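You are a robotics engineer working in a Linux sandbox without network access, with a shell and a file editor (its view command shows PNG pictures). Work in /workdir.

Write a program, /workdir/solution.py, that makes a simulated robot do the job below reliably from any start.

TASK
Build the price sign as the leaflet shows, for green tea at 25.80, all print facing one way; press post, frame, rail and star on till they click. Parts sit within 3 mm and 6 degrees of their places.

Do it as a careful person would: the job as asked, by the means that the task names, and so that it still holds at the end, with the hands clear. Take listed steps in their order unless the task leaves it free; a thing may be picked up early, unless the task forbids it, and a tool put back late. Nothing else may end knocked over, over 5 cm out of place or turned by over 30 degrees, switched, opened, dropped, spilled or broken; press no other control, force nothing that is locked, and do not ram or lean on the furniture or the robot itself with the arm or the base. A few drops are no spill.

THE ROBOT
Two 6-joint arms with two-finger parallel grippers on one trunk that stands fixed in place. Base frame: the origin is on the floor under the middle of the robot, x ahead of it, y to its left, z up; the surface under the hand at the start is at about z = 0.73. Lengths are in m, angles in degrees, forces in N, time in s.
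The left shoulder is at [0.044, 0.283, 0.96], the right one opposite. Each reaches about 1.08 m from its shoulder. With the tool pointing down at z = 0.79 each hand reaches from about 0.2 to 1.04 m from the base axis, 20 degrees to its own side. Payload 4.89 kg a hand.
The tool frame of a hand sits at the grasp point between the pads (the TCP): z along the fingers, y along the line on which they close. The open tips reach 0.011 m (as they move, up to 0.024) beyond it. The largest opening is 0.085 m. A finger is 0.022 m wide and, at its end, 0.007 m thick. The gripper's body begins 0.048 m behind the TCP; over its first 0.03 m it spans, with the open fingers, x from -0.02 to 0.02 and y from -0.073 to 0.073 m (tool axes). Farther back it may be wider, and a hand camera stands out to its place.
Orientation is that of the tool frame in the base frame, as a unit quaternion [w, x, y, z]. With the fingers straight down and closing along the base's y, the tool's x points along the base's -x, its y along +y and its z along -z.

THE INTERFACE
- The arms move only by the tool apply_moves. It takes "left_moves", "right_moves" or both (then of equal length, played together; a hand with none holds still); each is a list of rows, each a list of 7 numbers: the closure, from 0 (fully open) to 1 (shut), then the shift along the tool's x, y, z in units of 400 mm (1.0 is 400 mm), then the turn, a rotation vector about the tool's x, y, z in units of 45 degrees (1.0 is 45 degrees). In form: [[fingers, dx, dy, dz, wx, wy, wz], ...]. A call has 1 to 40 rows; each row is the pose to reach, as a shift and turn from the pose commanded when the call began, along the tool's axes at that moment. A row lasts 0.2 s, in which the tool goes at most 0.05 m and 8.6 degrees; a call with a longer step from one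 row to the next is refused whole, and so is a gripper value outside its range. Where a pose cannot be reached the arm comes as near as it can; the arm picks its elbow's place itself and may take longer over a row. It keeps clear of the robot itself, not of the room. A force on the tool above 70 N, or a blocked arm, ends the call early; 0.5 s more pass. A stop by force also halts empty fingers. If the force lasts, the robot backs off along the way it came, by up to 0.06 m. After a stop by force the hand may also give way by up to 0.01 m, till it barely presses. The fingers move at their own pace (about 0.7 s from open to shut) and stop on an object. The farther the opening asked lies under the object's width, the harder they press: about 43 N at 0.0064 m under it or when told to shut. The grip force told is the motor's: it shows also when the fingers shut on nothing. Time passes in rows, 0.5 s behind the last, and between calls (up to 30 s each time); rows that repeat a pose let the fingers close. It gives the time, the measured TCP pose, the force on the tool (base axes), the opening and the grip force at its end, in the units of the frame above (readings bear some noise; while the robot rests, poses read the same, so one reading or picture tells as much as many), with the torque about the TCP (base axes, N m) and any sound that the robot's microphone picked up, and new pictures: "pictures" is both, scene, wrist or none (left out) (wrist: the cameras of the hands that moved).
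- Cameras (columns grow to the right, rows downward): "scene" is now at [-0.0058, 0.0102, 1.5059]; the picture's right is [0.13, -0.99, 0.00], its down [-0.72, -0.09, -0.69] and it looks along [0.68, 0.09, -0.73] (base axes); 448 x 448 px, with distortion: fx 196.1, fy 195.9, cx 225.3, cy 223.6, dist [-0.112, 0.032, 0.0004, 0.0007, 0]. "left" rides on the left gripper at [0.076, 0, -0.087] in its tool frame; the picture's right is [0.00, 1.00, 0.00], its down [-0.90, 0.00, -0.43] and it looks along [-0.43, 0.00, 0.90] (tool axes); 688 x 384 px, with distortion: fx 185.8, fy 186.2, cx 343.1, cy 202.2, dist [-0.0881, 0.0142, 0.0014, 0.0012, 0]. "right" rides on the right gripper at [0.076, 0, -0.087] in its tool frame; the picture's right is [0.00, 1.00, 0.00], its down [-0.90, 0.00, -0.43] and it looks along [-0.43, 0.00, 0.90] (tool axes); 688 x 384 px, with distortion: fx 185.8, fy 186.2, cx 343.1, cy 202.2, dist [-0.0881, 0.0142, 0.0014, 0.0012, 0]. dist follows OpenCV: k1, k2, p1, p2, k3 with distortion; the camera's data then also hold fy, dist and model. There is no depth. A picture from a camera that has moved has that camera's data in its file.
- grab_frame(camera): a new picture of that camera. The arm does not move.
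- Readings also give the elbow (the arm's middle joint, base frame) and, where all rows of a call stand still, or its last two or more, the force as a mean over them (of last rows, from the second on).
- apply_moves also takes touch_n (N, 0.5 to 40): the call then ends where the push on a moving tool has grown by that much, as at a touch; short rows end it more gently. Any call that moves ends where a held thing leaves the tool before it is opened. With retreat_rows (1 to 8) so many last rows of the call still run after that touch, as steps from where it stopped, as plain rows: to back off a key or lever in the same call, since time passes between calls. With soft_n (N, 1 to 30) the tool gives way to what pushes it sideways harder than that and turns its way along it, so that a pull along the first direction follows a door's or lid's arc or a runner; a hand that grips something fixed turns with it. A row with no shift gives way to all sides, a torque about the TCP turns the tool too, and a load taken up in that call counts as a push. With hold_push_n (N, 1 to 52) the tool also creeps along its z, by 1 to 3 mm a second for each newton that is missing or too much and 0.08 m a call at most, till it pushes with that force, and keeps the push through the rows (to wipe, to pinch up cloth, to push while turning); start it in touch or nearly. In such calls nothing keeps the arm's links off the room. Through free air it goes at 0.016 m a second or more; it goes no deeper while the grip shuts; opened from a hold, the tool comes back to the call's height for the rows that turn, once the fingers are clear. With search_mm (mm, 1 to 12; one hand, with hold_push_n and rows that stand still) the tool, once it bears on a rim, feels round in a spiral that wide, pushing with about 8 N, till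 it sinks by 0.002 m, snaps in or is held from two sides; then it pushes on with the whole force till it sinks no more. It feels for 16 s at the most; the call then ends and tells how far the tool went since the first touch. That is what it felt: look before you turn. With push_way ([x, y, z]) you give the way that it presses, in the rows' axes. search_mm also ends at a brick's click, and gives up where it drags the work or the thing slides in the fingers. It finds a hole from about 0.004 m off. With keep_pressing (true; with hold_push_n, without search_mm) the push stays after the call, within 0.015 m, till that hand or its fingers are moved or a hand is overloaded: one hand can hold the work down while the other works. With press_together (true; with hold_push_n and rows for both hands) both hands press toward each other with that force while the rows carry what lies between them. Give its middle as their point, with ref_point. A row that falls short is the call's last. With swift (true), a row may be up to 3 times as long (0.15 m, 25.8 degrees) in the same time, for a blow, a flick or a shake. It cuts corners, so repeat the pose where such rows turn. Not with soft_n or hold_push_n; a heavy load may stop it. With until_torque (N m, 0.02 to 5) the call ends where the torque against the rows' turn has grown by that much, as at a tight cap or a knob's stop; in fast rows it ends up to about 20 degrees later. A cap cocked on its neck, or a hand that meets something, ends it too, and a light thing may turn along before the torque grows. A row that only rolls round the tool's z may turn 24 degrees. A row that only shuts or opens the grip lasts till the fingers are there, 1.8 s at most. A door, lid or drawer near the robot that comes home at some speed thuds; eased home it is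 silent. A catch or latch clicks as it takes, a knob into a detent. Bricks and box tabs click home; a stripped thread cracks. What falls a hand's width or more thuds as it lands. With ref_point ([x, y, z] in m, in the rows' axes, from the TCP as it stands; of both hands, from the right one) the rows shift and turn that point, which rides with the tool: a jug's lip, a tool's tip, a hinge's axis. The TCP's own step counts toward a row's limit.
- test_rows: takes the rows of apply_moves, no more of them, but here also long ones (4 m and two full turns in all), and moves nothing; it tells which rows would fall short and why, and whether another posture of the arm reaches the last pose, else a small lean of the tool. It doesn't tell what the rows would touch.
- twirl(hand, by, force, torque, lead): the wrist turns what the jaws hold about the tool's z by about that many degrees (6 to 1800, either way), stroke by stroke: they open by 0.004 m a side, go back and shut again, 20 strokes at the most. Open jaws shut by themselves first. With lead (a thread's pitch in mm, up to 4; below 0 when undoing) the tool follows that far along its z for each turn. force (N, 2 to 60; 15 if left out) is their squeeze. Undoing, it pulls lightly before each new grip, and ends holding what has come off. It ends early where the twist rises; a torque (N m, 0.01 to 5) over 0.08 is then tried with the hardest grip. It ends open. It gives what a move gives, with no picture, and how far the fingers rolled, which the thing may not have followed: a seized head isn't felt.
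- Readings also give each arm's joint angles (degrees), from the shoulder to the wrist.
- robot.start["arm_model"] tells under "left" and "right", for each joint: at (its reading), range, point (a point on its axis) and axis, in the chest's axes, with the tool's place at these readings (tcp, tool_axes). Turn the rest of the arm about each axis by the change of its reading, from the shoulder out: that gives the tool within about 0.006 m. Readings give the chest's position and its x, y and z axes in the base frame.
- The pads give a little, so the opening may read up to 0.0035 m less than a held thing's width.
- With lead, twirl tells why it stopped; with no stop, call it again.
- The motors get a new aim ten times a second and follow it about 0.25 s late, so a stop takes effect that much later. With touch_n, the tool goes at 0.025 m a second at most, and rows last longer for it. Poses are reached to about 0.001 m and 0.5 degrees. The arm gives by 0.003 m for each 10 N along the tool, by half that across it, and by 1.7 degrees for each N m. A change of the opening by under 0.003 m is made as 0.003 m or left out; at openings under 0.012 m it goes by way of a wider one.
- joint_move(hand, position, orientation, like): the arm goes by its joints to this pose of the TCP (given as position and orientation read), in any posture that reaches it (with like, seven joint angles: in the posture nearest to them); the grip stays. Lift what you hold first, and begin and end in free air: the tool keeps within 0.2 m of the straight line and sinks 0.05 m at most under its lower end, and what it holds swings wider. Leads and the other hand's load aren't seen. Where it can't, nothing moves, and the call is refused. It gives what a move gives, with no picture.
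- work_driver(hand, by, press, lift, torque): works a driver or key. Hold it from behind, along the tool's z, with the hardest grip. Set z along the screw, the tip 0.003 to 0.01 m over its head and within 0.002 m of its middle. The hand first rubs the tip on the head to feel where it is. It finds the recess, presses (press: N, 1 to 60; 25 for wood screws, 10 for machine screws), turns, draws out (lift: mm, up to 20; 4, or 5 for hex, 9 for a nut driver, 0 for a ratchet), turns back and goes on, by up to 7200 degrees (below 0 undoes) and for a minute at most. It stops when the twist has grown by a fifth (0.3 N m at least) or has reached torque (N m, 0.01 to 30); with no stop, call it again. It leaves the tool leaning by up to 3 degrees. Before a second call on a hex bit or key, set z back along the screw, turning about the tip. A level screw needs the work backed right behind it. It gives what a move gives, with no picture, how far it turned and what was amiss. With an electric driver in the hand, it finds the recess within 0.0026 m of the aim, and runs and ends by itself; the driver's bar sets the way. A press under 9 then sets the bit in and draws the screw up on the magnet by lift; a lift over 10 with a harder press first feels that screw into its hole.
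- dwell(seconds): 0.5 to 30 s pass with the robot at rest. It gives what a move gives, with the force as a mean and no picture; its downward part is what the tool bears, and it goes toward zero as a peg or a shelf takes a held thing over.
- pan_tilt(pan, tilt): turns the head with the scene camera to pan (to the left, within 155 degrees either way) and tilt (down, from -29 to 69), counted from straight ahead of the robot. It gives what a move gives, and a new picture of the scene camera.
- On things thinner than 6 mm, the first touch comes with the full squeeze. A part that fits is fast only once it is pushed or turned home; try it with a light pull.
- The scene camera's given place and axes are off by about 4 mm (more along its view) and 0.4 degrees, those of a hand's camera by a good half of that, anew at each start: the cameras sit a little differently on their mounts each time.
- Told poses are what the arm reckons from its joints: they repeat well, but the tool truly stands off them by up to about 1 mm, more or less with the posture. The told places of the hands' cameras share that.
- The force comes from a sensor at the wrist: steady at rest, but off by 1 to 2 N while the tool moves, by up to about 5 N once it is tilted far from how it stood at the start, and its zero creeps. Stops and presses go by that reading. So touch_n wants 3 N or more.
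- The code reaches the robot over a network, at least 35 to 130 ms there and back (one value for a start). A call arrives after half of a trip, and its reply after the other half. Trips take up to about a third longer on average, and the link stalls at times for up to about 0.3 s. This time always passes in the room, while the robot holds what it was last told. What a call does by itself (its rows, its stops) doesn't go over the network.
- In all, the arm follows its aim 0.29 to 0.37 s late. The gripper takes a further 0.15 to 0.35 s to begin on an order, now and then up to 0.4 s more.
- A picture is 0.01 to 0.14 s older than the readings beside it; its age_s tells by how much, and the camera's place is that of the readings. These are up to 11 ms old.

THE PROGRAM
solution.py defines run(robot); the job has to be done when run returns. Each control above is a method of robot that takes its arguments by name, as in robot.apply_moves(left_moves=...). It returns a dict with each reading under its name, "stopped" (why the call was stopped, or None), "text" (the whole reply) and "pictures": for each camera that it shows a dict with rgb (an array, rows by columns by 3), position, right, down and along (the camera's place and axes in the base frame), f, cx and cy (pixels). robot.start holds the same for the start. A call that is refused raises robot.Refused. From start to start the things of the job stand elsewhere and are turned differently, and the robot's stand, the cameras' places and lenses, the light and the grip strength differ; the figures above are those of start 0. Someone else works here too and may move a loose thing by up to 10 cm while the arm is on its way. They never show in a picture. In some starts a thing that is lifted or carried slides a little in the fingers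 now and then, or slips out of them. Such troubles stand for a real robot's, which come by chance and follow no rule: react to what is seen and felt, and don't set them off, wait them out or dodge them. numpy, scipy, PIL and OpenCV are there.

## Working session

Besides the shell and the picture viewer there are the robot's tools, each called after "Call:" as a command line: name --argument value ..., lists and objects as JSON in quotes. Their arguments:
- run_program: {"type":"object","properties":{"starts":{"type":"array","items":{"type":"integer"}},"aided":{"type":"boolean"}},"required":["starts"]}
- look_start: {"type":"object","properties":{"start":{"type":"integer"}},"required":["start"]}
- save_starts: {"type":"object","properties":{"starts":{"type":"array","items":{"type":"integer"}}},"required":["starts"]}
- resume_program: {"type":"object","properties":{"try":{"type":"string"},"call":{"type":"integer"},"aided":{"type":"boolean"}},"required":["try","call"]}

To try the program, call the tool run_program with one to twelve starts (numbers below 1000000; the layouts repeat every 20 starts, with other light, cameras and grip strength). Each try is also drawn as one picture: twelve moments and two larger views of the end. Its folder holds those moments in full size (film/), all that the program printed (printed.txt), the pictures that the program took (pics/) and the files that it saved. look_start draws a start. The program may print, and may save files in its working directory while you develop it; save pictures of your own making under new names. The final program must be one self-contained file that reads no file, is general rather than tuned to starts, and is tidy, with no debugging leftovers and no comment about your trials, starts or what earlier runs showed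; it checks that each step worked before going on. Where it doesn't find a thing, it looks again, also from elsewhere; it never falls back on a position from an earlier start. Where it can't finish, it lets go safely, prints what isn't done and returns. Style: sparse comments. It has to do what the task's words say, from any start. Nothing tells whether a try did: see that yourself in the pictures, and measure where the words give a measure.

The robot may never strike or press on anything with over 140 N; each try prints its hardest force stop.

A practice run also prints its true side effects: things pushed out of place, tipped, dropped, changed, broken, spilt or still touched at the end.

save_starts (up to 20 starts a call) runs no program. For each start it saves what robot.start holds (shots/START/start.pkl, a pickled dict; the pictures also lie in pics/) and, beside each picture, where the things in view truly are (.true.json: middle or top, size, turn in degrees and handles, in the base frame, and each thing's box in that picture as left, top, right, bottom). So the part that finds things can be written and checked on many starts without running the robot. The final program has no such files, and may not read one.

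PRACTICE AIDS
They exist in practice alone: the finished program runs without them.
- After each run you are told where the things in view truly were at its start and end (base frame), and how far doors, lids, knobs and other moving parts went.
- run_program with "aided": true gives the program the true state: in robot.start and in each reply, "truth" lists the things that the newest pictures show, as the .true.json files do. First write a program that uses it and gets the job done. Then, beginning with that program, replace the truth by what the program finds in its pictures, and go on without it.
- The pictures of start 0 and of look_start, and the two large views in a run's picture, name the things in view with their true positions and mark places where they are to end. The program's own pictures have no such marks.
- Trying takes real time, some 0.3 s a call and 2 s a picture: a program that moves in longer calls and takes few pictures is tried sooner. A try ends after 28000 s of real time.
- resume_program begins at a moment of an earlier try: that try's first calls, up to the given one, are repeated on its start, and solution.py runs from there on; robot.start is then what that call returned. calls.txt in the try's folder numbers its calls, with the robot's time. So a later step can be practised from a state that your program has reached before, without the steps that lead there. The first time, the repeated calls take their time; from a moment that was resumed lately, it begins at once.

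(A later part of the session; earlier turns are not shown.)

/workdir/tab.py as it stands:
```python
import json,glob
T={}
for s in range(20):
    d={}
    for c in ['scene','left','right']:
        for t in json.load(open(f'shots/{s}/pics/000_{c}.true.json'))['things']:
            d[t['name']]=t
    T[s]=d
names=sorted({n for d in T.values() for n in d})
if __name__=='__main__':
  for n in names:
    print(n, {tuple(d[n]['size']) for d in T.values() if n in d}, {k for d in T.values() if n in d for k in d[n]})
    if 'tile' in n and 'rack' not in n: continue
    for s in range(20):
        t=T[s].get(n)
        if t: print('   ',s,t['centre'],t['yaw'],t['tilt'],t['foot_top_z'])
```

View /workdir/v/m0.png

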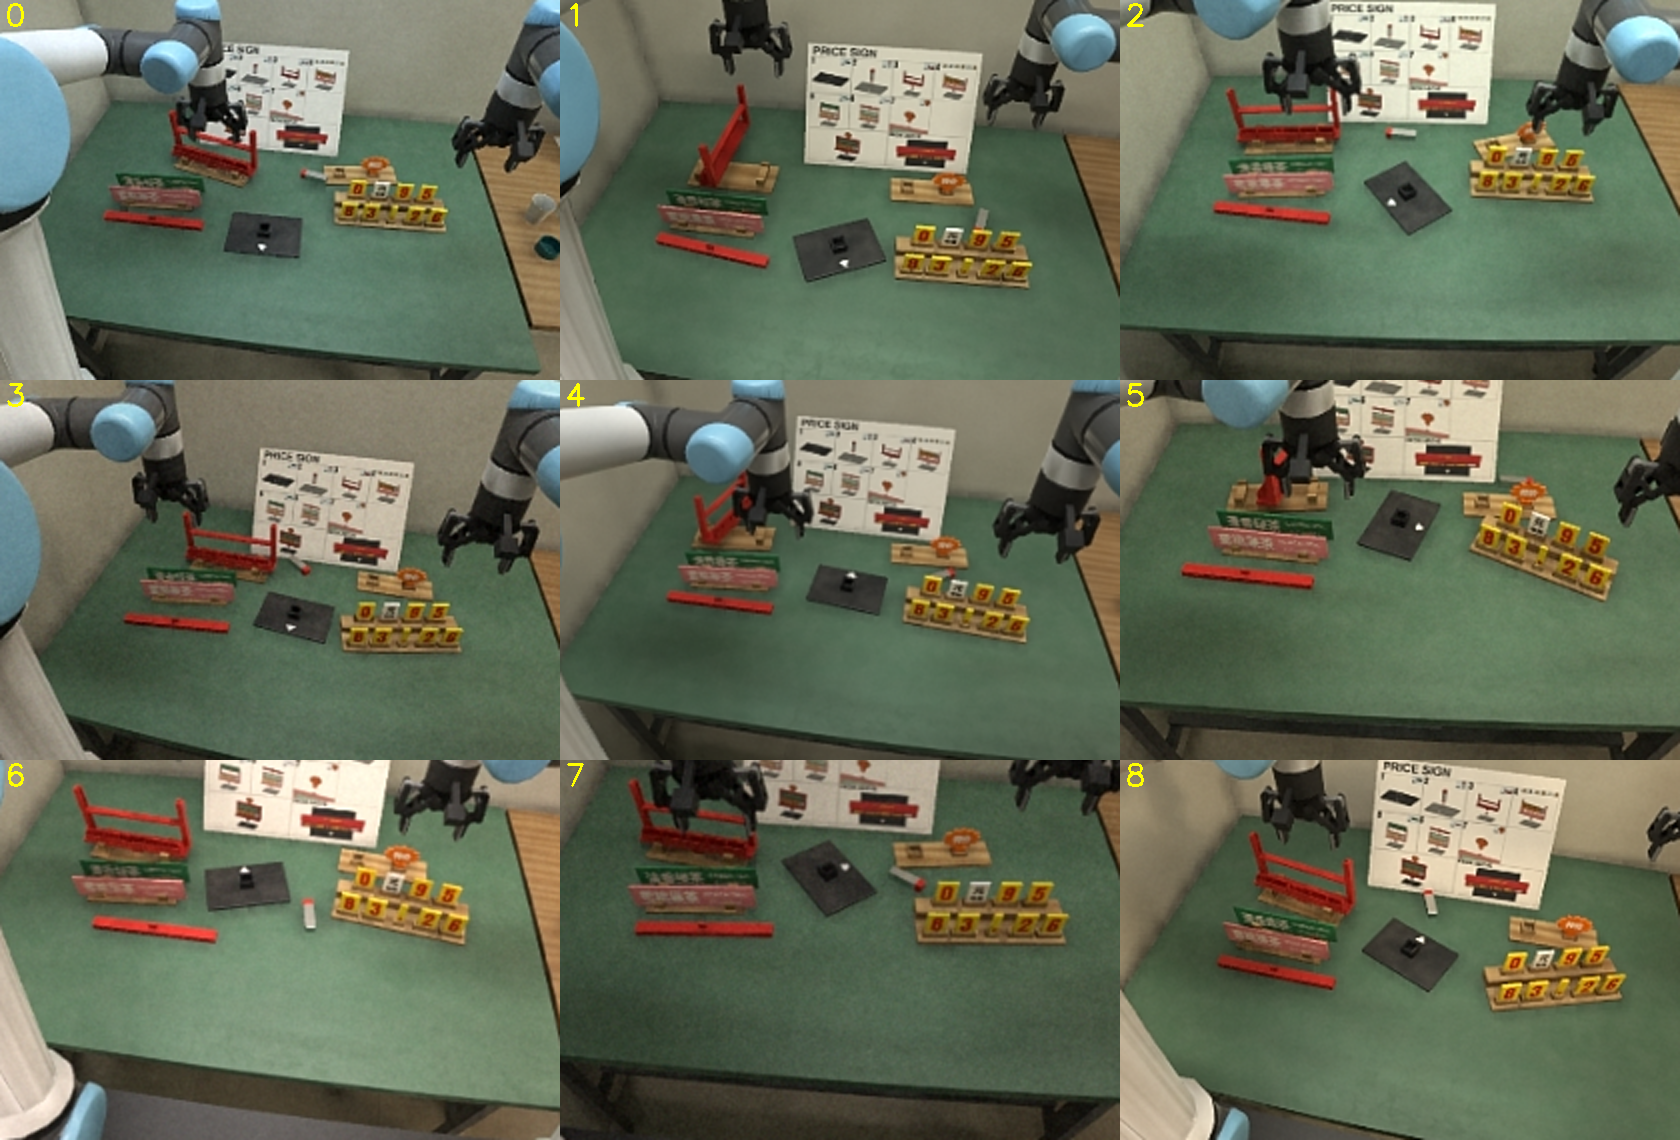

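View /workdir/v/m9.png

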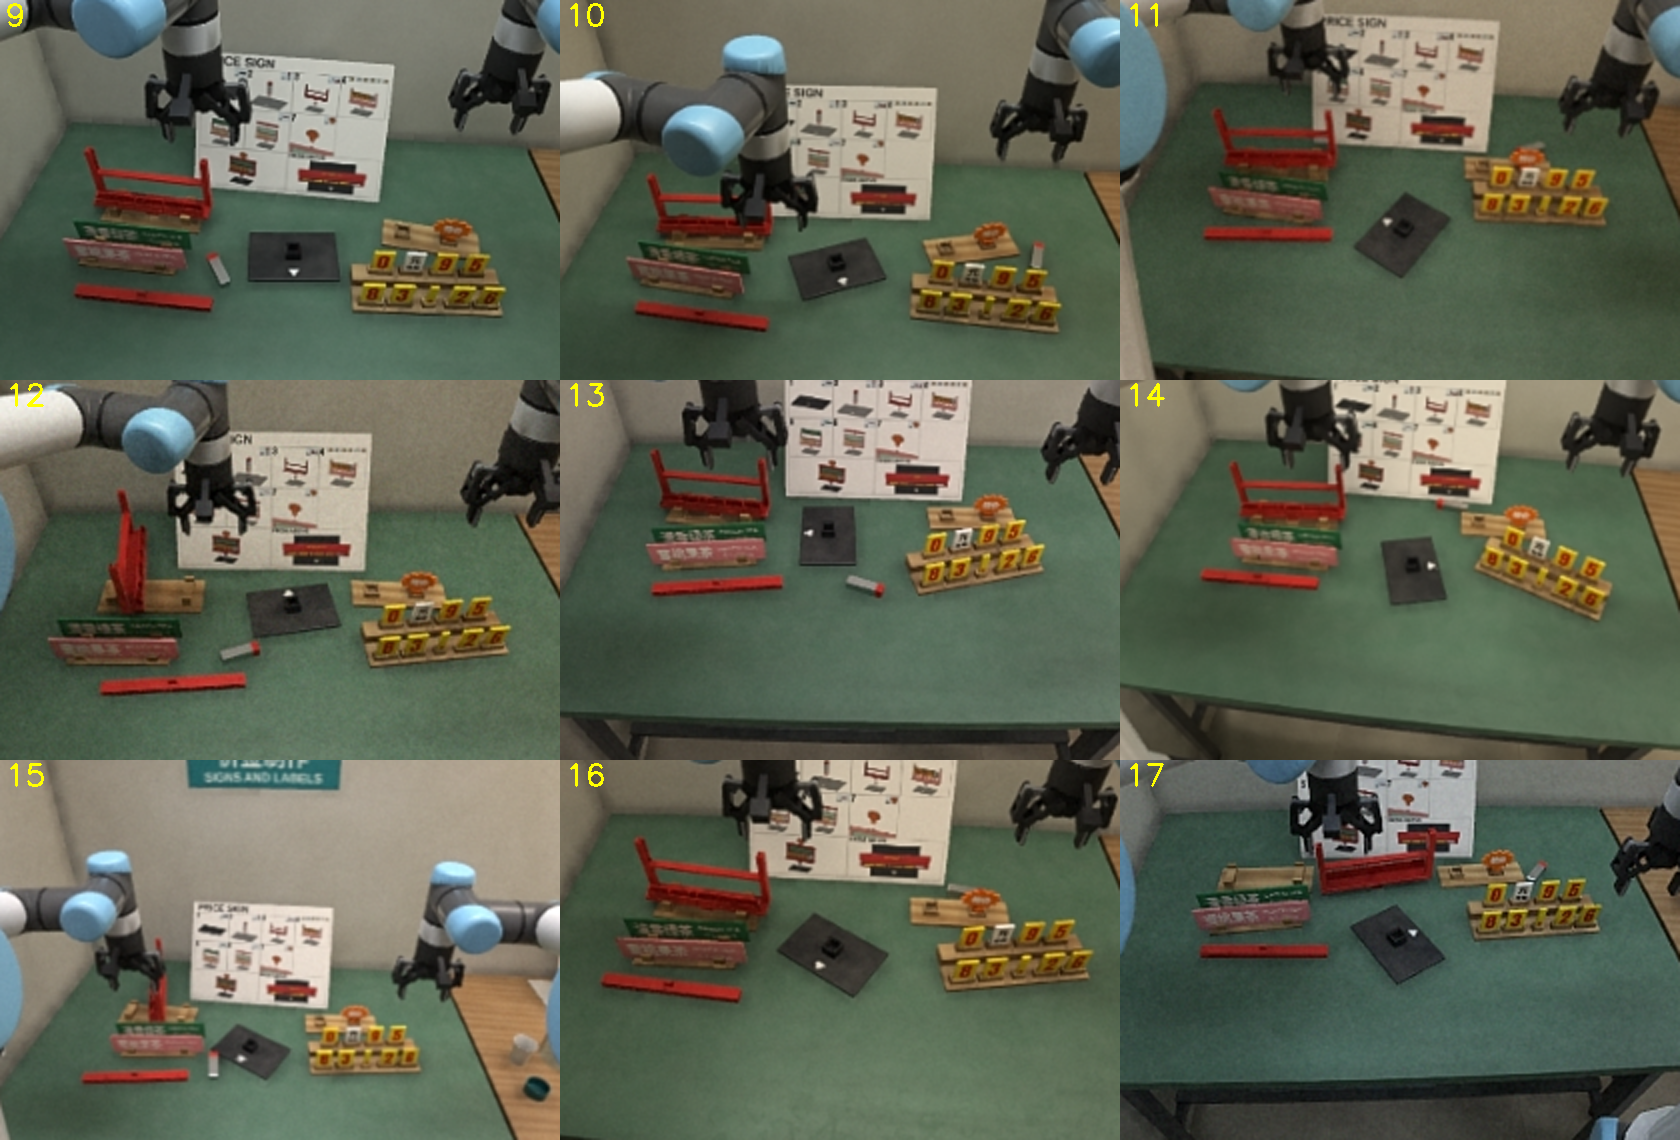

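```bash
cd /workdir; python3 -c "
from tab import *
import numpy as np
for s in range(20):
    d=T[s]
    ts=sorted([(t['centre'][2],-t['centre'][1],n,t) for n,t in d.items() if n.endswith('tile')])
    print(s,[(n.split()[-2],t['yaw']) for _,_,n,t in ts])
import pickle
for s in range(20):
    d=pickle.load(open(f'shots/{s}/start.pkl','rb'))
    print(s,d['left_position'],d['right_position'],d['chest position'],d['head pan, tilt'],[(round(p['f']),round(p['cx']),round(p['cy'])) for p in d['pictures'].values()], d['pictures']['left']['dist'])
"
```

```text
0 [('eight', -89.0), ('point', -89.0), ('two', -89.0), ('six', -89.0), ('zero', -89.0), ('currency', -89.0), ('nine', -89.0), ('five', -89.0)]
1 [('eight', -88.0), ('point', -88.0), ('two', -88.0), ('six', -88.0), ('zero', -88.0), ('currency', -88.0), ('nine', -88.0), ('five', -88.0)]
2 [('eight', -92.0), ('three', -92.0), ('point', -92.0), ('two', -92.0), ('six', -92.0), ('zero', -92.0), ('currency', -92.0), ('nine', -92.0), ('five', -92.0)]
3 [('eight', -79.0), ('three', -79.0), ('point', -79.0), ('two', -79.0), ('six', -79.0), ('zero', -79.0), ('currency', -79.0), ('nine', -79.0), ('five', -79.0)]
4 [('eight', -95.0), ('point', -95.0), ('two', -95.0), ('six', -95.0), ('zero', -95.0), ('currency', -95.0), ('nine', -95.0), ('five', -95.0)]
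5 [('eight', -115.0), ('point', -115.0), ('two', -115.0), ('six', -115.0), ('zero', -115.0), ('currency', -115.0), ('nine', -115.0), ('five', -115.0)]
6 [('eight', -97.0), ('three', -97.0), ('point', -97.0), ('two', -97.0), ('six', -97.0), ('zero', -97.0), ('currency', -97.0), ('nine', -97.0), ('five', -97.0)]
7 [('eight', -86.0), ('three', -86.0), ('point', -86.0), ('two', -86.0), ('six', -86.0), ('zero', -86.0), ('currency', -86.0), ('nine', -86.0), ('five', -86.0)]
8 [('eight', -73.0), ('point', -73.0), ('two', -73.0), ('six', -73.0), ('zero', -73.0), ('currency', -73.0), ('nine', -73.0), ('five', -73.0)]
9 [('eight', -88.0), ('point', -88.0), ('two', -88.0), ('six', -88.0), ('zero', -88.0), ('currency', -88.0), ('nine', -88.0), ('five', -88.0)]
10 [('eight', -94.0), ('three', -94.0), ('point', -94.0), ('two', -94.0), ('six', -94.0), ('zero', -94.0), ('currency', -94.0), ('nine', -94.0), ('five', -94.0)]
11 [('eight', -89.0), ('three', -89.0), ('point', -89.0), ('two', -89.0), ('six', -89.0), ('zero', -89.0), ('currency', -89.0), ('nine', -89.0), ('five', -89.0)]
12 [('eight', -84.0), ('point', -84.0), ('two', -84.0), ('zero', -84.0), ('currency', -84.0), ('nine', -84.0), ('five', -84.0)]
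13 [('eight', -76.0), ('three', -76.0), ('point', -76.0), ('two', -76.0), ('six', -76.0), ('zero', -76.0), ('currency', -76.0), ('nine', -76.0), ('five', -76.0)]
14 [('eight', -113.0), ('three', -113.0), ('point', -113.0), ('two', -113.0), ('six', -113.0), ('zero', -113.0), ('currency', -113.0), ('nine', -113.0), ('five', -113.0)]
15 [('eight', -85.0), ('three', -85.0), ('point', -85.0), ('two', -85.0), ('six', -85.0), ('zero', -85.0), ('currency', -85.0), ('nine', -85.0), ('five', -85.0)]
16 [('eight', -81.0), ('three', -81.0), ('point', -81.0), ('two', -81.0), ('six', -81.0), ('zero', -81.0), ('currency', -81.0), ('nine', -81.0), ('five', -81.0)]
17 [('eight', -86.0), ('three', -86.0), ('point', -86.0), ('two', -86.0), ('six', -86.0), ('zero', -86.0), ('currency', -86.0), ('nine', -86.0), ('five', -86.0)]
18 [('eight', -89.0), ('point', -89.0), ('two', -89.0), ('six', -89.0), ('zero', -89.0), ('currency', -89.0), ('nine', -89.0), ('five', -89.0)]
19 [('eight', -84.0), ('point', -84.0), ('two', -84.0), ('six', -84.0), ('zero', -84.0), ('currency', -84.0), ('nine', -84.0), ('five', -84.0)]
0 [0.6377, 0.2194, 0.9712] [0.5599, -0.3174, 1.0267] [-0.0001, 0.0, 0.9601] [7.3, 46.6] [(196, 225, 224), (186, 343, 202), (186, 343, 202)] [-0.0881  0.0142  0.0014  0.0012  0.    ]
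1 [0.6658, 0.2458, 1.073] [0.7065, -0.2726, 0.9772] [-0.0001, -0.0002, 0.96] [7.3, 48.1] [(209, 225, 224), (186, 343, 202), (186, 343, 202)] [-0.0881  0.0142  0.0014  0.0012  0.    ]
2 [0.5429, 0.14, 1.0541] [0.5904, -0.2874, 0.9811] [-0.0001, 0.0001, 0.96] [1.9, 49.6] [(220, 225, 224), (186, 343, 202), (186, 343, 202)] [-0.0881  0.0142  0.0014  0.0012  0.    ]
3 [0.6008, 0.3533, 1.0418] [0.563, -0.2053, 1.065] [-0.0, -0.0001, 0.9601] [12.5, 42.8] [(206, 225, 224), (186, 343, 202), (186, 343, 202)] [-0.0881  0.0142  0.0014  0.0012  0.    ]
4 [0.5742, 0.2012, 0.9859] [0.5045, -0.2442, 1.0523] [0.0001, -0.0, 0.96] [7.6, 46.5] [(207, 225, 224), (186, 343, 202), (186, 343, 202)] [-0.0881  0.0142  0.0014  0.0012  0.    ]
5 [0.5871, 0.144, 0.9892] [0.5015, -0.3335, 1.0371] [0.0001, 0.0001, 0.9599] [2.9, 49.5] [(259, 225, 224), (186, 343, 202), (186, 343, 202)] [-0.0881  0.0142  0.0014  0.0012  0.    ]
6 [0.6791, 0.3005, 1.0438] [0.6272, -0.1934, 0.9683] [0.0001, -0.0002, 0.9602] [7.6, 55.6] [(231, 225, 224), (186, 343, 202), (186, 343, 202)] [-0.0881  0.0142  0.0014  0.0012  0.    ]
7 [0.5203, 0.2085, 1.0388] [0.5902, -0.2568, 1.0501] [0.0, -0.0001, 0.9599] [5.1, 53.5] [(259, 225, 224), (186, 343, 202), (186, 343, 202)] [-0.0881  0.0142  0.0014  0.0012  0.    ]
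8 [0.5734, 0.2835, 1.0166] [0.709, -0.3855, 0.9866] [-0.0002, 0.0, 0.9602] [11.5, 51.5] [(222, 225, 224), (186, 343, 202), (186, 343, 202)] [-0.0881  0.0142  0.0014  0.0012  0.    ]
9 [0.5407, 0.1476, 1.0705] [0.6458, -0.3025, 1.044] [0.0, 0.0, 0.9599] [4.9, 44.6] [(240, 225, 224), (186, 343, 202), (186, 343, 202)] [-0.0881  0.0142  0.0014  0.0012  0.    ]
10 [0.5424, 0.1417, 0.9797] [0.6702, -0.2779, 1.0427] [-0.0, -0.0, 0.96] [4.5, 40.3] [(243, 225, 224), (186, 343, 202), (186, 343, 202)] [-0.0881  0.0142  0.0014  0.0012  0.    ]
11 [0.6971, 0.2044, 0.9782] [0.5922, -0.2972, 1.0076] [0.0001, 0.0, 0.96] [3.9, 48.9] [(231, 225, 224), (186, 343, 202), (186, 343, 202)] [-0.0881  0.0142  0.0014  0.0012  0.    ]
12 [0.6415, 0.0984, 0.9694] [0.5551, -0.3477, 1.0613] [-0.0001, 0.0, 0.9601] [0.0, 44.5] [(245, 225, 224), (186, 343, 202), (186, 343, 202)] [-0.0881  0.0142  0.0014  0.0012  0.    ]
13 [0.5999, 0.152, 1.0642] [0.6406, -0.3891, 1.0162] [0.0, 0.0001, 0.9599] [1.6, 48.8] [(249, 225, 224), (186, 343, 202), (186, 343, 202)] [-0.0881  0.0142  0.0014  0.0012  0.    ]
14 [0.5909, 0.2051, 1.0448] [0.6472, -0.2693, 1.037] [-0.0001, -0.0002, 0.9599] [6.9, 49.7] [(227, 225, 224), (186, 343, 202), (186, 343, 202)] [-0.0881  0.0142  0.0014  0.0012  0.    ]
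15 [0.6567, 0.3552, 0.9964] [0.7013, -0.2744, 0.978] [-0.0001, -0.0001, 0.9599] [4.8, 32.2] [(201, 225, 224), (186, 343, 202), (186, 343, 202)] [-0.0881  0.0142  0.0014  0.0012  0.    ]
16 [0.6015, 0.1301, 1.0031] [0.6212, -0.2999, 0.9999] [-0.0, 0.0001, 0.96] [3.4, 51.6] [(251, 225, 224), (186, 343, 202), (186, 343, 202)] [-0.0881  0.0142  0.0014  0.0012  0.    ]
17 [0.6437, 0.0592, 0.9883] [0.5374, -0.4399, 0.9853] [-0.0001, -0.0001, 0.96] [-2.1, 49.9] [(243, 225, 224), (186, 343, 202), (186, 343, 202)] [-0.0881  0.0142  0.0014  0.0012  0.    ]
18 [0.6432, 0.232, 0.9749] [0.6434, -0.3623, 0.9793] [-0.0001, 0.0, 0.9599] [0.2, 54.1] [(257, 225, 224), (186, 343, 202), (186, 343, 202)] [-0.0881  0.0142  0.0014  0.0012  0.    ]
19 [0.5953, 0.1655, 1.0536] [0.6836, -0.3717, 1.0615] [-0.0, 0.0001, 0.9601] [3.1, 47.8] [(198, 225, 224), (186, 343, 202), (186, 343, 202)] [-0.0881  0.0142  0.0014  0.0012  0.    ]
```

```bash
cd /workdir; cat > lib0.py <<'E'
import numpy as np, cv2, pickle, time
from scipy.spatial.transform import Rotation as Rot
np.set_printoptions(precision=4,suppress=True,linewidth=160)
def qR(q): return Rot.from_quat([q[1],q[2],q[3],q[0]]).as_matrix()
def Rq(R):
    q=Rot.from_matrix(R).as_quat(); return [float(q[3]),float(q[0]),float(q[1]),float(q[2])]
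def rx(a): return Rot.from_euler('x',a,degrees=True).as_matrix()
def ry(a): return Rot.from_euler('y',a,degrees=True).as_matrix()
def rz(a): return Rot.from_euler('z',a,degrees=True).as_matrix()
DOWN=np.diag([-1.,1,-1])
class Bot:
    def __init__(s,robot):
        s.r=robot; s.last=robot.start; s.g={h:float(np.clip(1-robot.start[h+'_width']/0.085,0,1)) for h in('left','right')}; s.n=0
        for h in s.g:
            if robot.start[h+'_finger_force']>5: s.g[h]=1.0
    def pose(s,h): return np.array(s.last[h+'_position']),qR(s.last[h+'_orientation'])
    def go(s,h,p=None,R=None,g=None,step=0.04,turn=7.5,hold=1,**kw):
        p0,R0=s.pose(h)
        p=p0 if p is None else np.array(p,float); R=R0 if R is None else R
        if g is not None: s.g[h]=g
        d=R0.T@(p-p0); w=Rot.from_matrix(R0.T@R).as_rotvec(degrees=True)
        n=int(max(1,np.ceil(np.linalg.norm(d)/step),np.ceil(np.linalg.norm(w)/turn)))
        rows=[[s.g[h],*(d*(i+1)/n/0.4),*(w*(i+1)/n/45)] for i in range(n)]
        rows+=[rows[-1]]*hold
        s.last=s.r.apply_moves(**{h+'_moves':[[float(x) for x in r] for r in rows]},**kw)
        if s.last['stopped']: print('STOP',s.last['stopped'])
        return s.last
    def snap(s,cam,name=None):
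        r=s.r.grab_frame(camera=cam); pic=r['pictures'][cam]; s.n+=1
        name=name or f'{s.n:02d}_{cam}'
        pickle.dump({'pic':pic,'truth':r.get('truth'),'last':{k:v for k,v in s.last.items() if k!='pictures'}},open(f'p_{name}.pkl','wb'))
        return pic
CAMP=np.array([0.076,0,-0.087]); CAMA=np.array([-0.431,0,0.9023])
def lookpose(target,dist,R):
    a=R@CAMA
    return np.array(target)-a*dist-R@CAMP
E
cat lib0.py > solution.py; cat >> solution.py <<'E'
def run(robot):
    b=Bot(robot)
    print(robot.start.get('truth'))
    b.go('left',[0.5,0.35,1.1],DOWN)
    R=ry(-45)@DOWN
    b.go('right',[0.55,-0.1,1.05],R)
    print(b.last['text'])
    for y in (0.1,0,-0.1):
      for z in (0.98,0.90):
        x=0.80+(z-0.73)*0.3
        p=lookpose([x,y,z],0.2,R)
        print(p)
        b.go('right',p,R,touch_n=10) if False else b.go('right',p,R)
        print(b.pose('right')[0])
        b.snap('right')
E

```

```text
(no output)
```

Call:
run_program --starts '[12]' --aided true

```text
start 12: the program ran to its end; ended at 17 s after 14 calls; force stops 0; side effects: none; picture: runs/003_start12/film.png
truly, at the start (base frame, m): sign foot middle [0.657, -0.044, 0.746], turned 100.0 degrees; figure eight tile middle [0.534, -0.218, 0.768], turned -84.0 degrees; point tile middle [0.545, -0.325, 0.768], turned -84.0 degrees; figure two tile middle [0.55, -0.379, 0.768], turned -84.0 degrees; figure zero tile middle [0.592, -0.233, 0.79], turned -84.0 degrees; white currency tile middle [0.598, -0.291, 0.79], turned -84.0 degrees; figure five tile middle [0.609, -0.406, 0.79], turned -84.0 degrees; green tea card middle [0.582, 0.295, 0.766], turned -90.0 degrees; sign post middle [0.543, 0.059, 0.74], turned 109.0 degrees; sign frame middle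 [0.764, 0.303, 0.803], turned 9.0 degrees; top rail middle [0.473, 0.179, 0.743], turned -85.0 degrees; orange star middle [0.695, -0.309, 0.772], turned -93.0 degrees; figure nine tile middle [0.603, -0.348, 0.79], turned -84.0 degrees; frame rest middle [0.695, 0.255, 0.747], turned -90.0 degrees; price sign leaflet middle [0.873, -0.002, 0.863], turned -91.0 degrees; peach tea card middle [0.532, 0.295, 0.766], turned -90.0 degrees
truly, at the end (base frame, m): sign foot middle [0.657, -0.044, 0.746], turned 100.0 degrees; figure eight tile middle [0.534, -0.218, 0.768], turned -84.0 degrees; point tile middle [0.545, -0.325, 0.768], turned -84.0 degrees; figure two tile middle [0.55, -0.379, 0.768], turned -84.0 degrees; figure zero tile middle [0.592, -0.233, 0.79], turned -84.0 degrees; white currency tile middle [0.598, -0.291, 0.79], turned -84.0 degrees; figure five tile middle [0.609, -0.406, 0.79], turned -84.0 degrees; green tea card middle [0.582, 0.295, 0.766], turned -90.0 degrees; sign post middle [0.543, 0.059, 0.74], turned 109.0 degrees; sign frame middle [0.764, 0.303, 0.803], turned 9.0 degrees; top rail middle [0.473, 0.179, 0.743], turned -85.0 degrees; orange star middle [0.695, -0.309, 0.772], turned -93.0 degrees; price sign leaflet middle [0.873, -0.002, 0.863], turned -91.0 degrees; post rack middle [0.697, -0.274, 0.742], turned -93.0 degrees; peach tea card middle [0.532, 0.295, 0.766], turned -90.0 degrees; figure nine tile middle [0.603, -0.348, 0.79], turned -84.0 degrees
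'centre': [0.609, -0.406, 0.79], 'size': [0.038, 0.006, 0.06], 'yaw': -84.0, 'tilt': 0, 'foot_top_z': [0.76, 0.82]}, {'name': 'green tea card', 'centre': [0.582, 0.295, 0.766], 'size': [0.24, 0.004, 0.056], 'yaw': -90.0, 'tilt': 0, 'foot_top_z': [0.738, 0.794]}, {'name': 'sign post', 'centre': [0.543, 0.059, 0.74], 'size': [0.02, 0.02, 0.075], 'yaw': 109.0, 'tilt': 90, 'foot_top_z': [0.73, 0.75]}, {'name': 'sign frame', 'centre': [0.764, 0.303, 0.803], 'size': [0.256, 0.046, 0.147], 'yaw': 9.0, 'tilt': 0, 'foot_top_z': [0.73, 0.877]}, {'name': 'top rail', 'centre': [0.473, 0.179, 0.743], 'size': [0.263, 0.023, 0.027], 'yaw': -85.0, 'tilt': 0, 'foot_top_z': [0.73, 0.757]}, {'name': 'orange star', 'centre': [0.695, -0.309, 0.772], 'size': [0.072, 0.013, 0.064], 'yaw': -93.0, 'tilt': 0, 'foot_top_z': [0.74, 0.804]}, {'name': 'figure nine tile', 'centre': [0.603, -0.348, 0.79], 'size': [0.038, 0.006, 0.06], 'yaw': -84.0, 'tilt': 0, 'foot_top_z': [0.76, 0.82]}, {'name': 'frame rest', 'centre': [0.695, 0.255, 0.747], 'size': [0.22, 0.09, 0.034], 'yaw': -90.0, 'tilt': 0, 'foot_top_z': [0.73, 0.764]}, {'name': 'price sign leaflet', 'centre': [0.873, -0.002, 0.863], 'size': [0.42, 0.193, 0.265], 'yaw': -91.0, 'tilt': 0, 'foot_top_z': [0.73, 0.995]}, {'name': 'peach tea card', 'centre': [0.532, 0.295, 0.766], 'size': [0.24, 0.004, 0.056], 'yaw': -90.0, 'tilt': 0, 'foot_top_z': [0.738, 0.794]}]
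time: 4.8
left_position: [0.4999, 0.3497, 1.1001]
left_orientation: [0.0, -0.001, 1.0, 0.0]
left_contact_force: [0.4, -0.4, -0.1]
left_moment: [0.04, 0.05, 0.0]
left_width: 0.0853
left_finger_force: 0.1
left_joint angles: [-8.4, -8.8, 0.0, 104.4, 95.5, 90.0, -8.3]
left_elbow: [-0.0041, 0.404, 1.3799]
right_position: [0.5506, -0.1, 1.0499]
right_orientation: [0.381, 0.001, 0.925, -0.001]
right_contact_force: [1.5, -1.2, 1.5]
right_moment: [0.09, 0.23, 0.18]
right_width: 0.0853
right_finger_force: 0.0
right_joint angles: [27.8, 5.1, 0.0, 120.4, 166.8, 109.3, 20.6]
right_elbow: [0.09, -0.3959, 1.3829]
right joints allow a turn about the tool's z of: [150.0, -190.0]
chest position: [-0.0001, 0.0, 0.9601]
chest axes: [[1.0, 0.0, 0.0], [0.0, 1.0, 0.0], [0.0, 0.0, 1.0]]
head pan, tilt: [0.0, 44.5]
[0.8017 0.1    1.0389]
[0.8012 0.1006 1.0403]
[0.7777 0.1    0.9589]
[0.7777 0.0994 0.9589]
[0.8017 0.     1.0389]
[ 0.801  -0.0007  1.0384]
[0.7777 0.     0.9589]
[0.778  0.0002 0.9595]
[ 0.8017 -0.1     1.0389]
[ 0.8018 -0.0996  1.0384]
[ 0.7777 -0.1     0.9589]
[ 0.7775 -0.1007  0.9592]
```

```bash
cd /workdir; ls runs/003_start12 runs/003_start12/*/; cat runs/003_start12/calls.txt | head -20
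```

```text
runs/003_start12:
calls.txt
film
film.png
p_01_right.pkl
p_02_right.pkl
p_03_right.pkl
p_04_right.pkl
p_05_right.pkl
p_06_right.pkl
pics
printed.txt
solution.py

runs/003_start12/film/:
00_0s.png
01_0s.png
02_8s.png
03_8s.png
04_8s.png
05_8s.png
06_13s.png
07_13s.png
08_13s.png
09_13s.png
10_17s.png
11_17s.png

runs/003_start12/pics/:
000_left.json
000_left.png
000_right.json
000_right.png
000_scene.json
000_scene.png
005_right.json
005_right.png
007_right.json
007_right.png
009_right.json
009_right.png
012_right.json
012_right.png
014_right.json
014_right.png
016_right.json
016_right.png
1 2.5 s apply_moves
2 4.8 s apply_moves
3 7.5 s apply_moves
4 7.7 s grab_frame
5 9.2 s apply_moves
6 9.3 s grab_frame
7 11.1 s apply_moves
8 11.2 s grab_frame
9 12.7 s apply_moves
10 12.8 s grab_frame
11 14.7 s apply_moves
12 14.8 s grab_frame
13 16.4 s apply_moves
14 16.6 s grab_frame
```

```bash
cd /workdir; cat > view.py <<'E'
import sys,cv2,numpy as np
# usage: view.py out cols scale [crop=l,t,r,b] [rot] files...
out,cols,sc=sys.argv[1],int(sys.argv[2]),float(sys.argv[3]); crop=None; rot=False; ims=[]
for a in sys.argv[4:]:
    if a.startswith('crop='): crop=None if a=='crop=' else [int(x) for x in a[5:].split(',')]
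    elif a=='rot': rot=not rot
    else:
        im=cv2.imread(a)
        if crop: im=im[crop[1]:crop[3],crop[0]:crop[2]]
        if rot: im=im[::-1,::-1]
        im=cv2.resize(im,None,fx=sc,fy=sc,interpolation=cv2.INTER_CUBIC if sc>=1 else cv2.INTER_AREA)
        cv2.putText(im,a.split('/')[-1][:-4],(3,14),0,0.45,(0,255,255),1)
        ims.append(im)
H=max(i.shape[0] for i in ims);W=max(i.shape[1] for i in ims)
ims=[cv2.copyMakeBorder(i,0,H-i.shape[0],0,W-i.shape[1],0) for i in ims]
while len(ims)%cols: ims.append(np.zeros_like(ims[0]))
cv2.imwrite('v/'+out+'.png',np.vstack([np.hstack(ims[i:i+cols]) for i in range(0,len(ims),cols)]))
E
P=runs/003_start12/pics; python3 view.py a 2 1.2 rot $P/005_right.png $P/007_right.png $P/009_right.png $P/012_right.png $P/014_right.png $P/016_right.png
```

```text
(no output)
```

View /workdir/v/a.png

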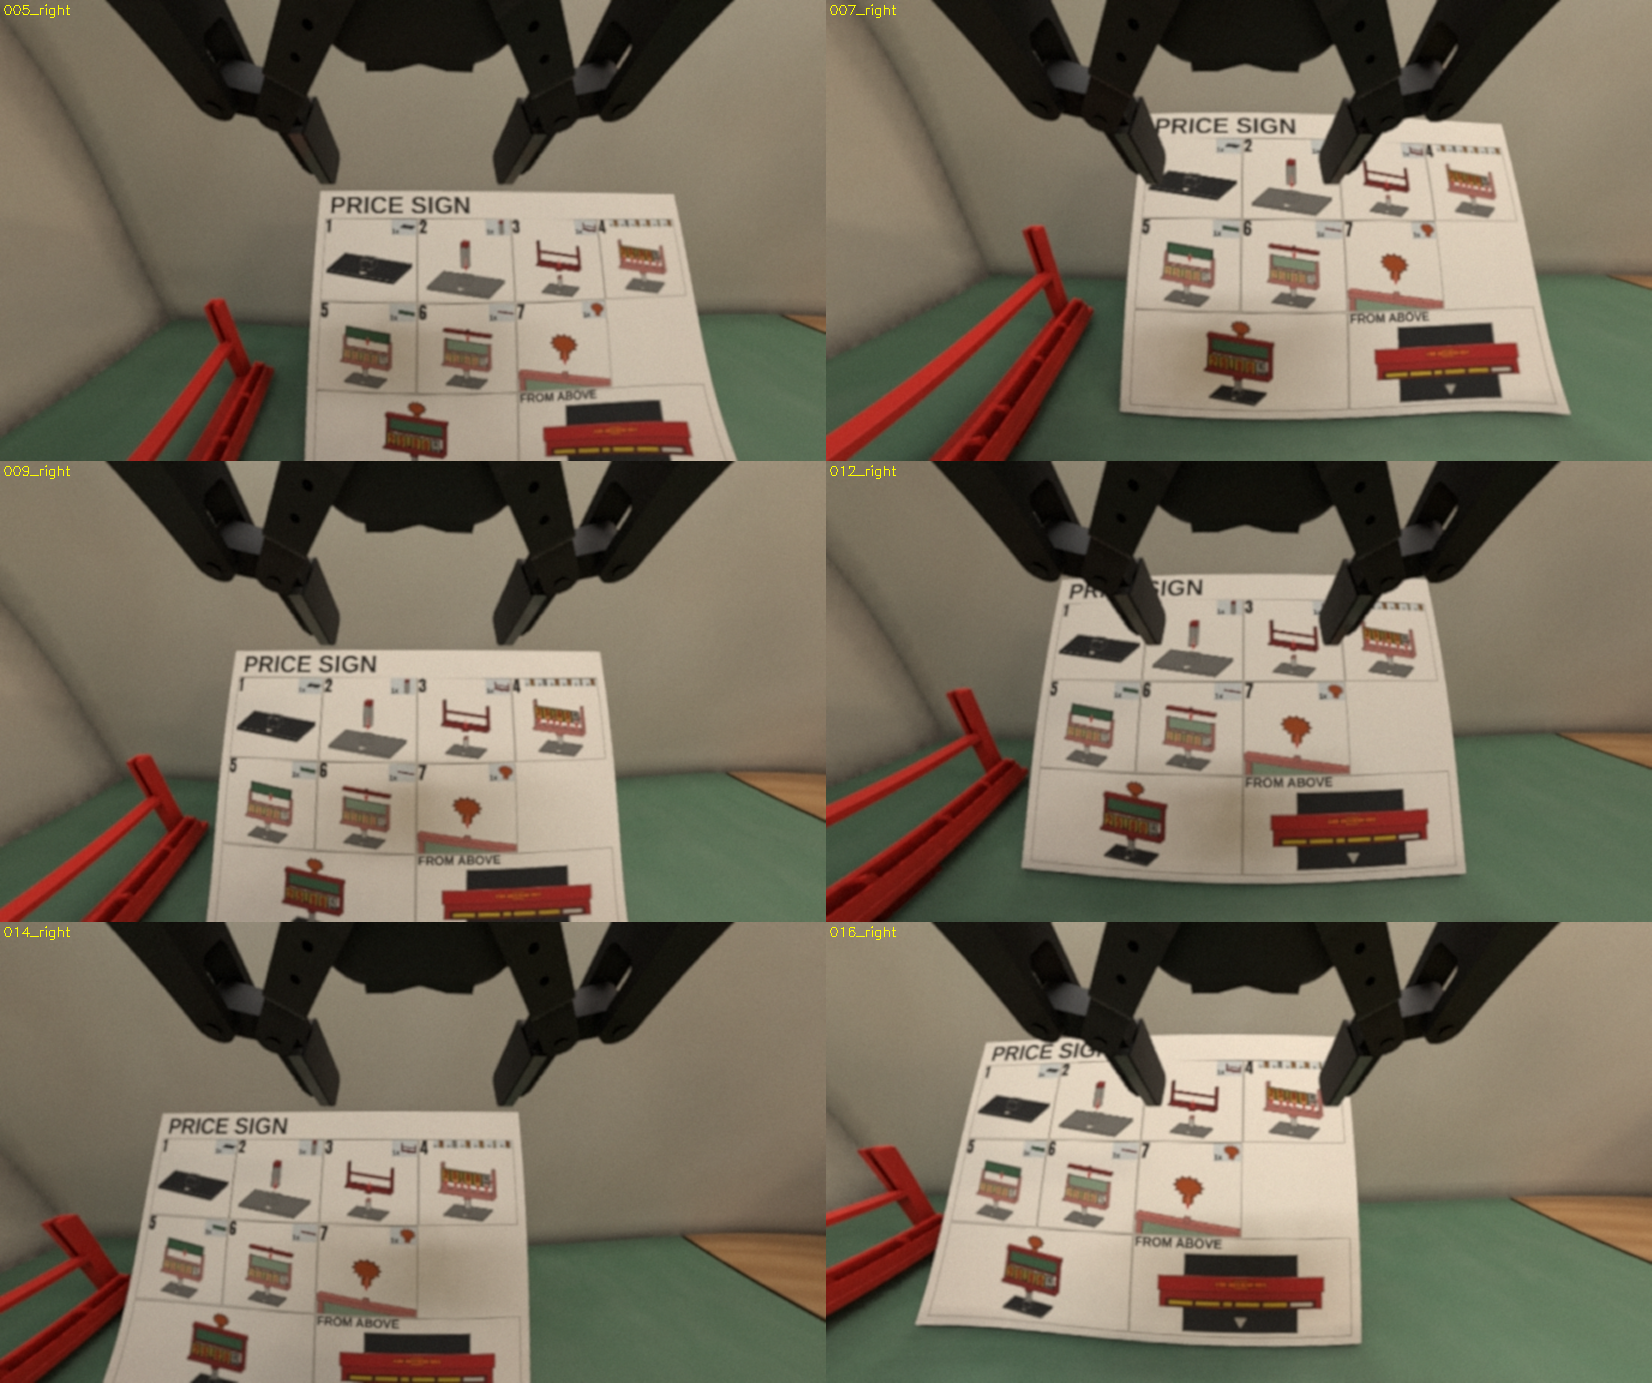

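```bash
cd /workdir; cat > geo.py <<'E'
import numpy as np, cv2, json, pickle
from scipy.spatial.transform import Rotation as Rot
np.set_printoptions(precision=4,suppress=True,linewidth=160)
def load(p):
    if p.endswith('.pkl'): return pickle.load(open(p,'rb'))['pic']
    d=json.load(open(p[:-4]+'.json')); d={k:(np.array(v) if isinstance(v,list) else v) for k,v in d.items()}
    d['rgb']=cv2.imread(p)[:,:,::-1].copy(); return d
def camR(p):
    R=np.array([p['right'],p['down'],p['along']]).T
    u,_,vt=np.linalg.svd(R); return u@vt
def K(p): return np.array([[p['f'],0,p['cx']],[0,p['fy'],p['cy']],[0,0,1.]])
def proj(p,X):
    X=np.asarray(X,float); c=(X-p['position'])@camR(p); x=c[...,0]/c[...,2]; y=c[...,1]/c[...,2]
    k1,k2,p1,p2,k3=p['dist']; r=x*x+y*y; d=1+k1*r+k2*r*r
    return np.stack([p['f']*(x*d+2*p1*x*y+p2*(r+2*x*x))+p['cx'],p['fy']*(y*d+p1*(r+2*y*y)+2*p2*x*y)+p['cy']],-1)
def ray(p,uv):
    uv=np.asarray(uv,float).reshape(-1,1,2)
    n=cv2.undistortPointsIter(uv,K(p),np.array(p['dist'],float),None,None,(3,50,1e-9)).reshape(-1,2)
    d=np.c_[n,np.ones(len(n))]@camR(p).T
    return d/np.linalg.norm(d,axis=1)[:,None]
def tri(obs):
    A=np.zeros((3,3));b=np.zeros(3)
    for p,uv in obs:
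        d=ray(p,uv)[0];M=np.eye(3)-np.outer(d,d);A+=M;b+=M@p['position']
    return np.linalg.solve(A,b)
def ortho(p,o,u,v,ur,vr,res):
    a=np.arange(ur[0],ur[1],res);b=np.arange(vr[1],vr[0],-res)
    X=np.array(o)+a[None,:,None]*np.array(u)+b[:,None,None]*np.array(v)
    m=proj(p,X).astype(np.float32)
    return cv2.remap(p['rgb'],m[...,0],m[...,1],cv2.INTER_CUBIC)
E
python3 -c "
from geo import *
P='runs/003_start12/pics/'
def f(x,y,c,r): return (687-(x-826*c)/1.2,383-(y-461*r)/1.2)
a,b,c=load(P+'007_right.png'),load(P+'012_right.png'),load(P+'016_right.png')
print(tri([(a,f(1120,411,1,0)),(b,f(1022,867,1,1)),(c,f(915,1324,1,2))]))
print(tri([(a,f(1570,413,1,0)),(b,f(1466,874,1,1)),(c,f(1361,1343,1,2))]))
a,b,c=load(P+'005_right.png'),load(P+'009_right.png'),load(P+'014_right.png')
print(tri([(a,f(320,191,0,0)),(b,f(236,652,0,1)),(c,f(163,1113,0,2))]))
print(tri([(a,f(674,194,0,0)),(b,f(600,652,0,1)),(c,f(518,1113,0,2))]))
"
```

```text
[0.7784 0.2078 0.7354]
[ 0.7707 -0.2122  0.7341]
[0.9291 0.2053 0.9939]
[ 0.92   -0.2152  0.9934]
```

```bash
cd /workdir; cat lib0.py > solution.py; cat >> solution.py <<'E'
def run(robot):
    b=Bot(robot)
    b.go('left',[0.5,0.45,1.1],DOWN)
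    R=ry(-40)@DOWN
    b.go('right',[0.62,-0.1,1.05],R)
    n=np.array([-0.866,0,0.5])
    for y,s in ((-0.15,0.23),(-0.05,0.23),(0.05,0.23),(0.15,0.23),(0.15,0.15),(0.05,0.15),(-0.05,0.15),(-0.1,0.065),(0.1,0.065)):
        c=np.array([0.775,y,0.735])+s*np.array([0.5,0,0.866])
        p=lookpose(c,0.12,R)
        d=(p-c)@n
        if d<0.03: p=p+n*(0.03-d)
        b.go('right',p,R)
        b.snap('right')
E

```

```text
(no output)
```

Call:
run_program --starts '[12]'

```text
start 12: the program ran to its end; ended at 22 s after 20 calls; force stops 0; side effects: none; picture: runs/004_start12/film.png
truly, at the start (base frame, m): sign foot middle [0.657, -0.044, 0.746], turned 100.0 degrees; figure eight tile middle [0.534, -0.218, 0.768], turned -84.0 degrees; point tile middle [0.545, -0.325, 0.768], turned -84.0 degrees; figure two tile middle [0.55, -0.379, 0.768], turned -84.0 degrees; figure zero tile middle [0.592, -0.233, 0.79], turned -84.0 degrees; white currency tile middle [0.598, -0.291, 0.79], turned -84.0 degrees; figure five tile middle [0.609, -0.406, 0.79], turned -84.0 degrees; green tea card middle [0.582, 0.295, 0.766], turned -90.0 degrees; sign post middle [0.543, 0.059, 0.74], turned 109.0 degrees; sign frame middle [0.764, 0.303, 0.803], turned 9.0 degrees; top rail middle [0.473, 0.179, 0.743], turned -85.0 degrees; orange star middle [0.695, -0.309, 0.772], turned -93.0 degrees; figure nine tile middle [0.603, -0.348, 0.79], turned -84.0 degrees; frame rest middle [0.695, 0.255, 0.747], turned -90.0 degrees; price sign leaflet middle [0.873, -0.002, 0.863], turned -91.0 degrees; peach tea card middle [0.532, 0.295, 0.766], turned -90.0 degrees
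truly, at the end (base frame, m): sign foot middle [0.657, -0.044, 0.746], turned 100.0 degrees; figure eight tile middle [0.534, -0.218, 0.768], turned -84.0 degrees; point tile middle [0.545, -0.325, 0.768], turned -84.0 degrees; figure two tile middle [0.55, -0.379, 0.768], turned -84.0 degrees; figure zero tile middle [0.592, -0.233, 0.79], turned -84.0 degrees; white currency tile middle [0.598, -0.291, 0.79], turned -84.0 degrees; figure five tile middle [0.609, -0.406, 0.79], turned -84.0 degrees; green tea card middle [0.582, 0.295, 0.766], turned -90.0 degrees; sign post middle [0.543, 0.059, 0.74], turned 109.0 degrees; sign frame middle [0.764, 0.303, 0.803], turned 9.0 degrees; top rail middle [0.473, 0.179, 0.743], turned -85.0 degrees; orange star middle [0.695, -0.309, 0.772], turned -93.0 degrees; price sign leaflet middle [0.873, -0.002, 0.863], turned -91.0 degrees; frame rest middle [0.695, 0.255, 0.747], turned -90.0 degrees; card rack middle [0.557, 0.295, 0.742], turned -90.0 degrees; peach tea card middle [0.532, 0.295, 0.766], turned -90.0 degrees
```

```bash
cd /workdir; python3 -c "
from geo import *
import glob
o=np.array([0.7784,0.2078,0.7354]);u=np.array([0.7707,-0.2122,0.7341])-o;u/=np.linalg.norm(u);v=np.array([0.9291,0.2053,0.9939])-o;v/=np.linalg.norm(v)
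res=0.00028
a=np.arange(0,0.42,res);b=np.arange(0.297,0,-res)
X=o+a[None,:,None]*u+b[:,None,None]*v
best=np.full(X.shape[:2],-1e9);out=np.zeros(X.shape,np.uint8)
for f in sorted(glob.glob('runs/004_start12/p_*.pkl')):
    p=load(f); m=proj(p,X).astype(np.float32)
    im=cv2.remap(p['rgb'],m[...,0],m[...,1],cv2.INTER_CUBIC)
    sc=-np.linalg.norm(X-p['position'],axis=-1)
    sc[(m[...,1]>225)|(m[...,1]<2)|(abs(m[...,0]-343)>250)]=-1e8
    k=sc>best; best[k]=sc[k]; out[k]=im[k]
cv2.imwrite('v/a.png',(np.clip(out*1.3,0,255))[:,:,::-1])
"
```

```text
[ WARN:0@1.379] global loadsave.cpp:1063 imwrite_ Unsupported depth image for selected encoder is fallbacked to CV_8U.
```

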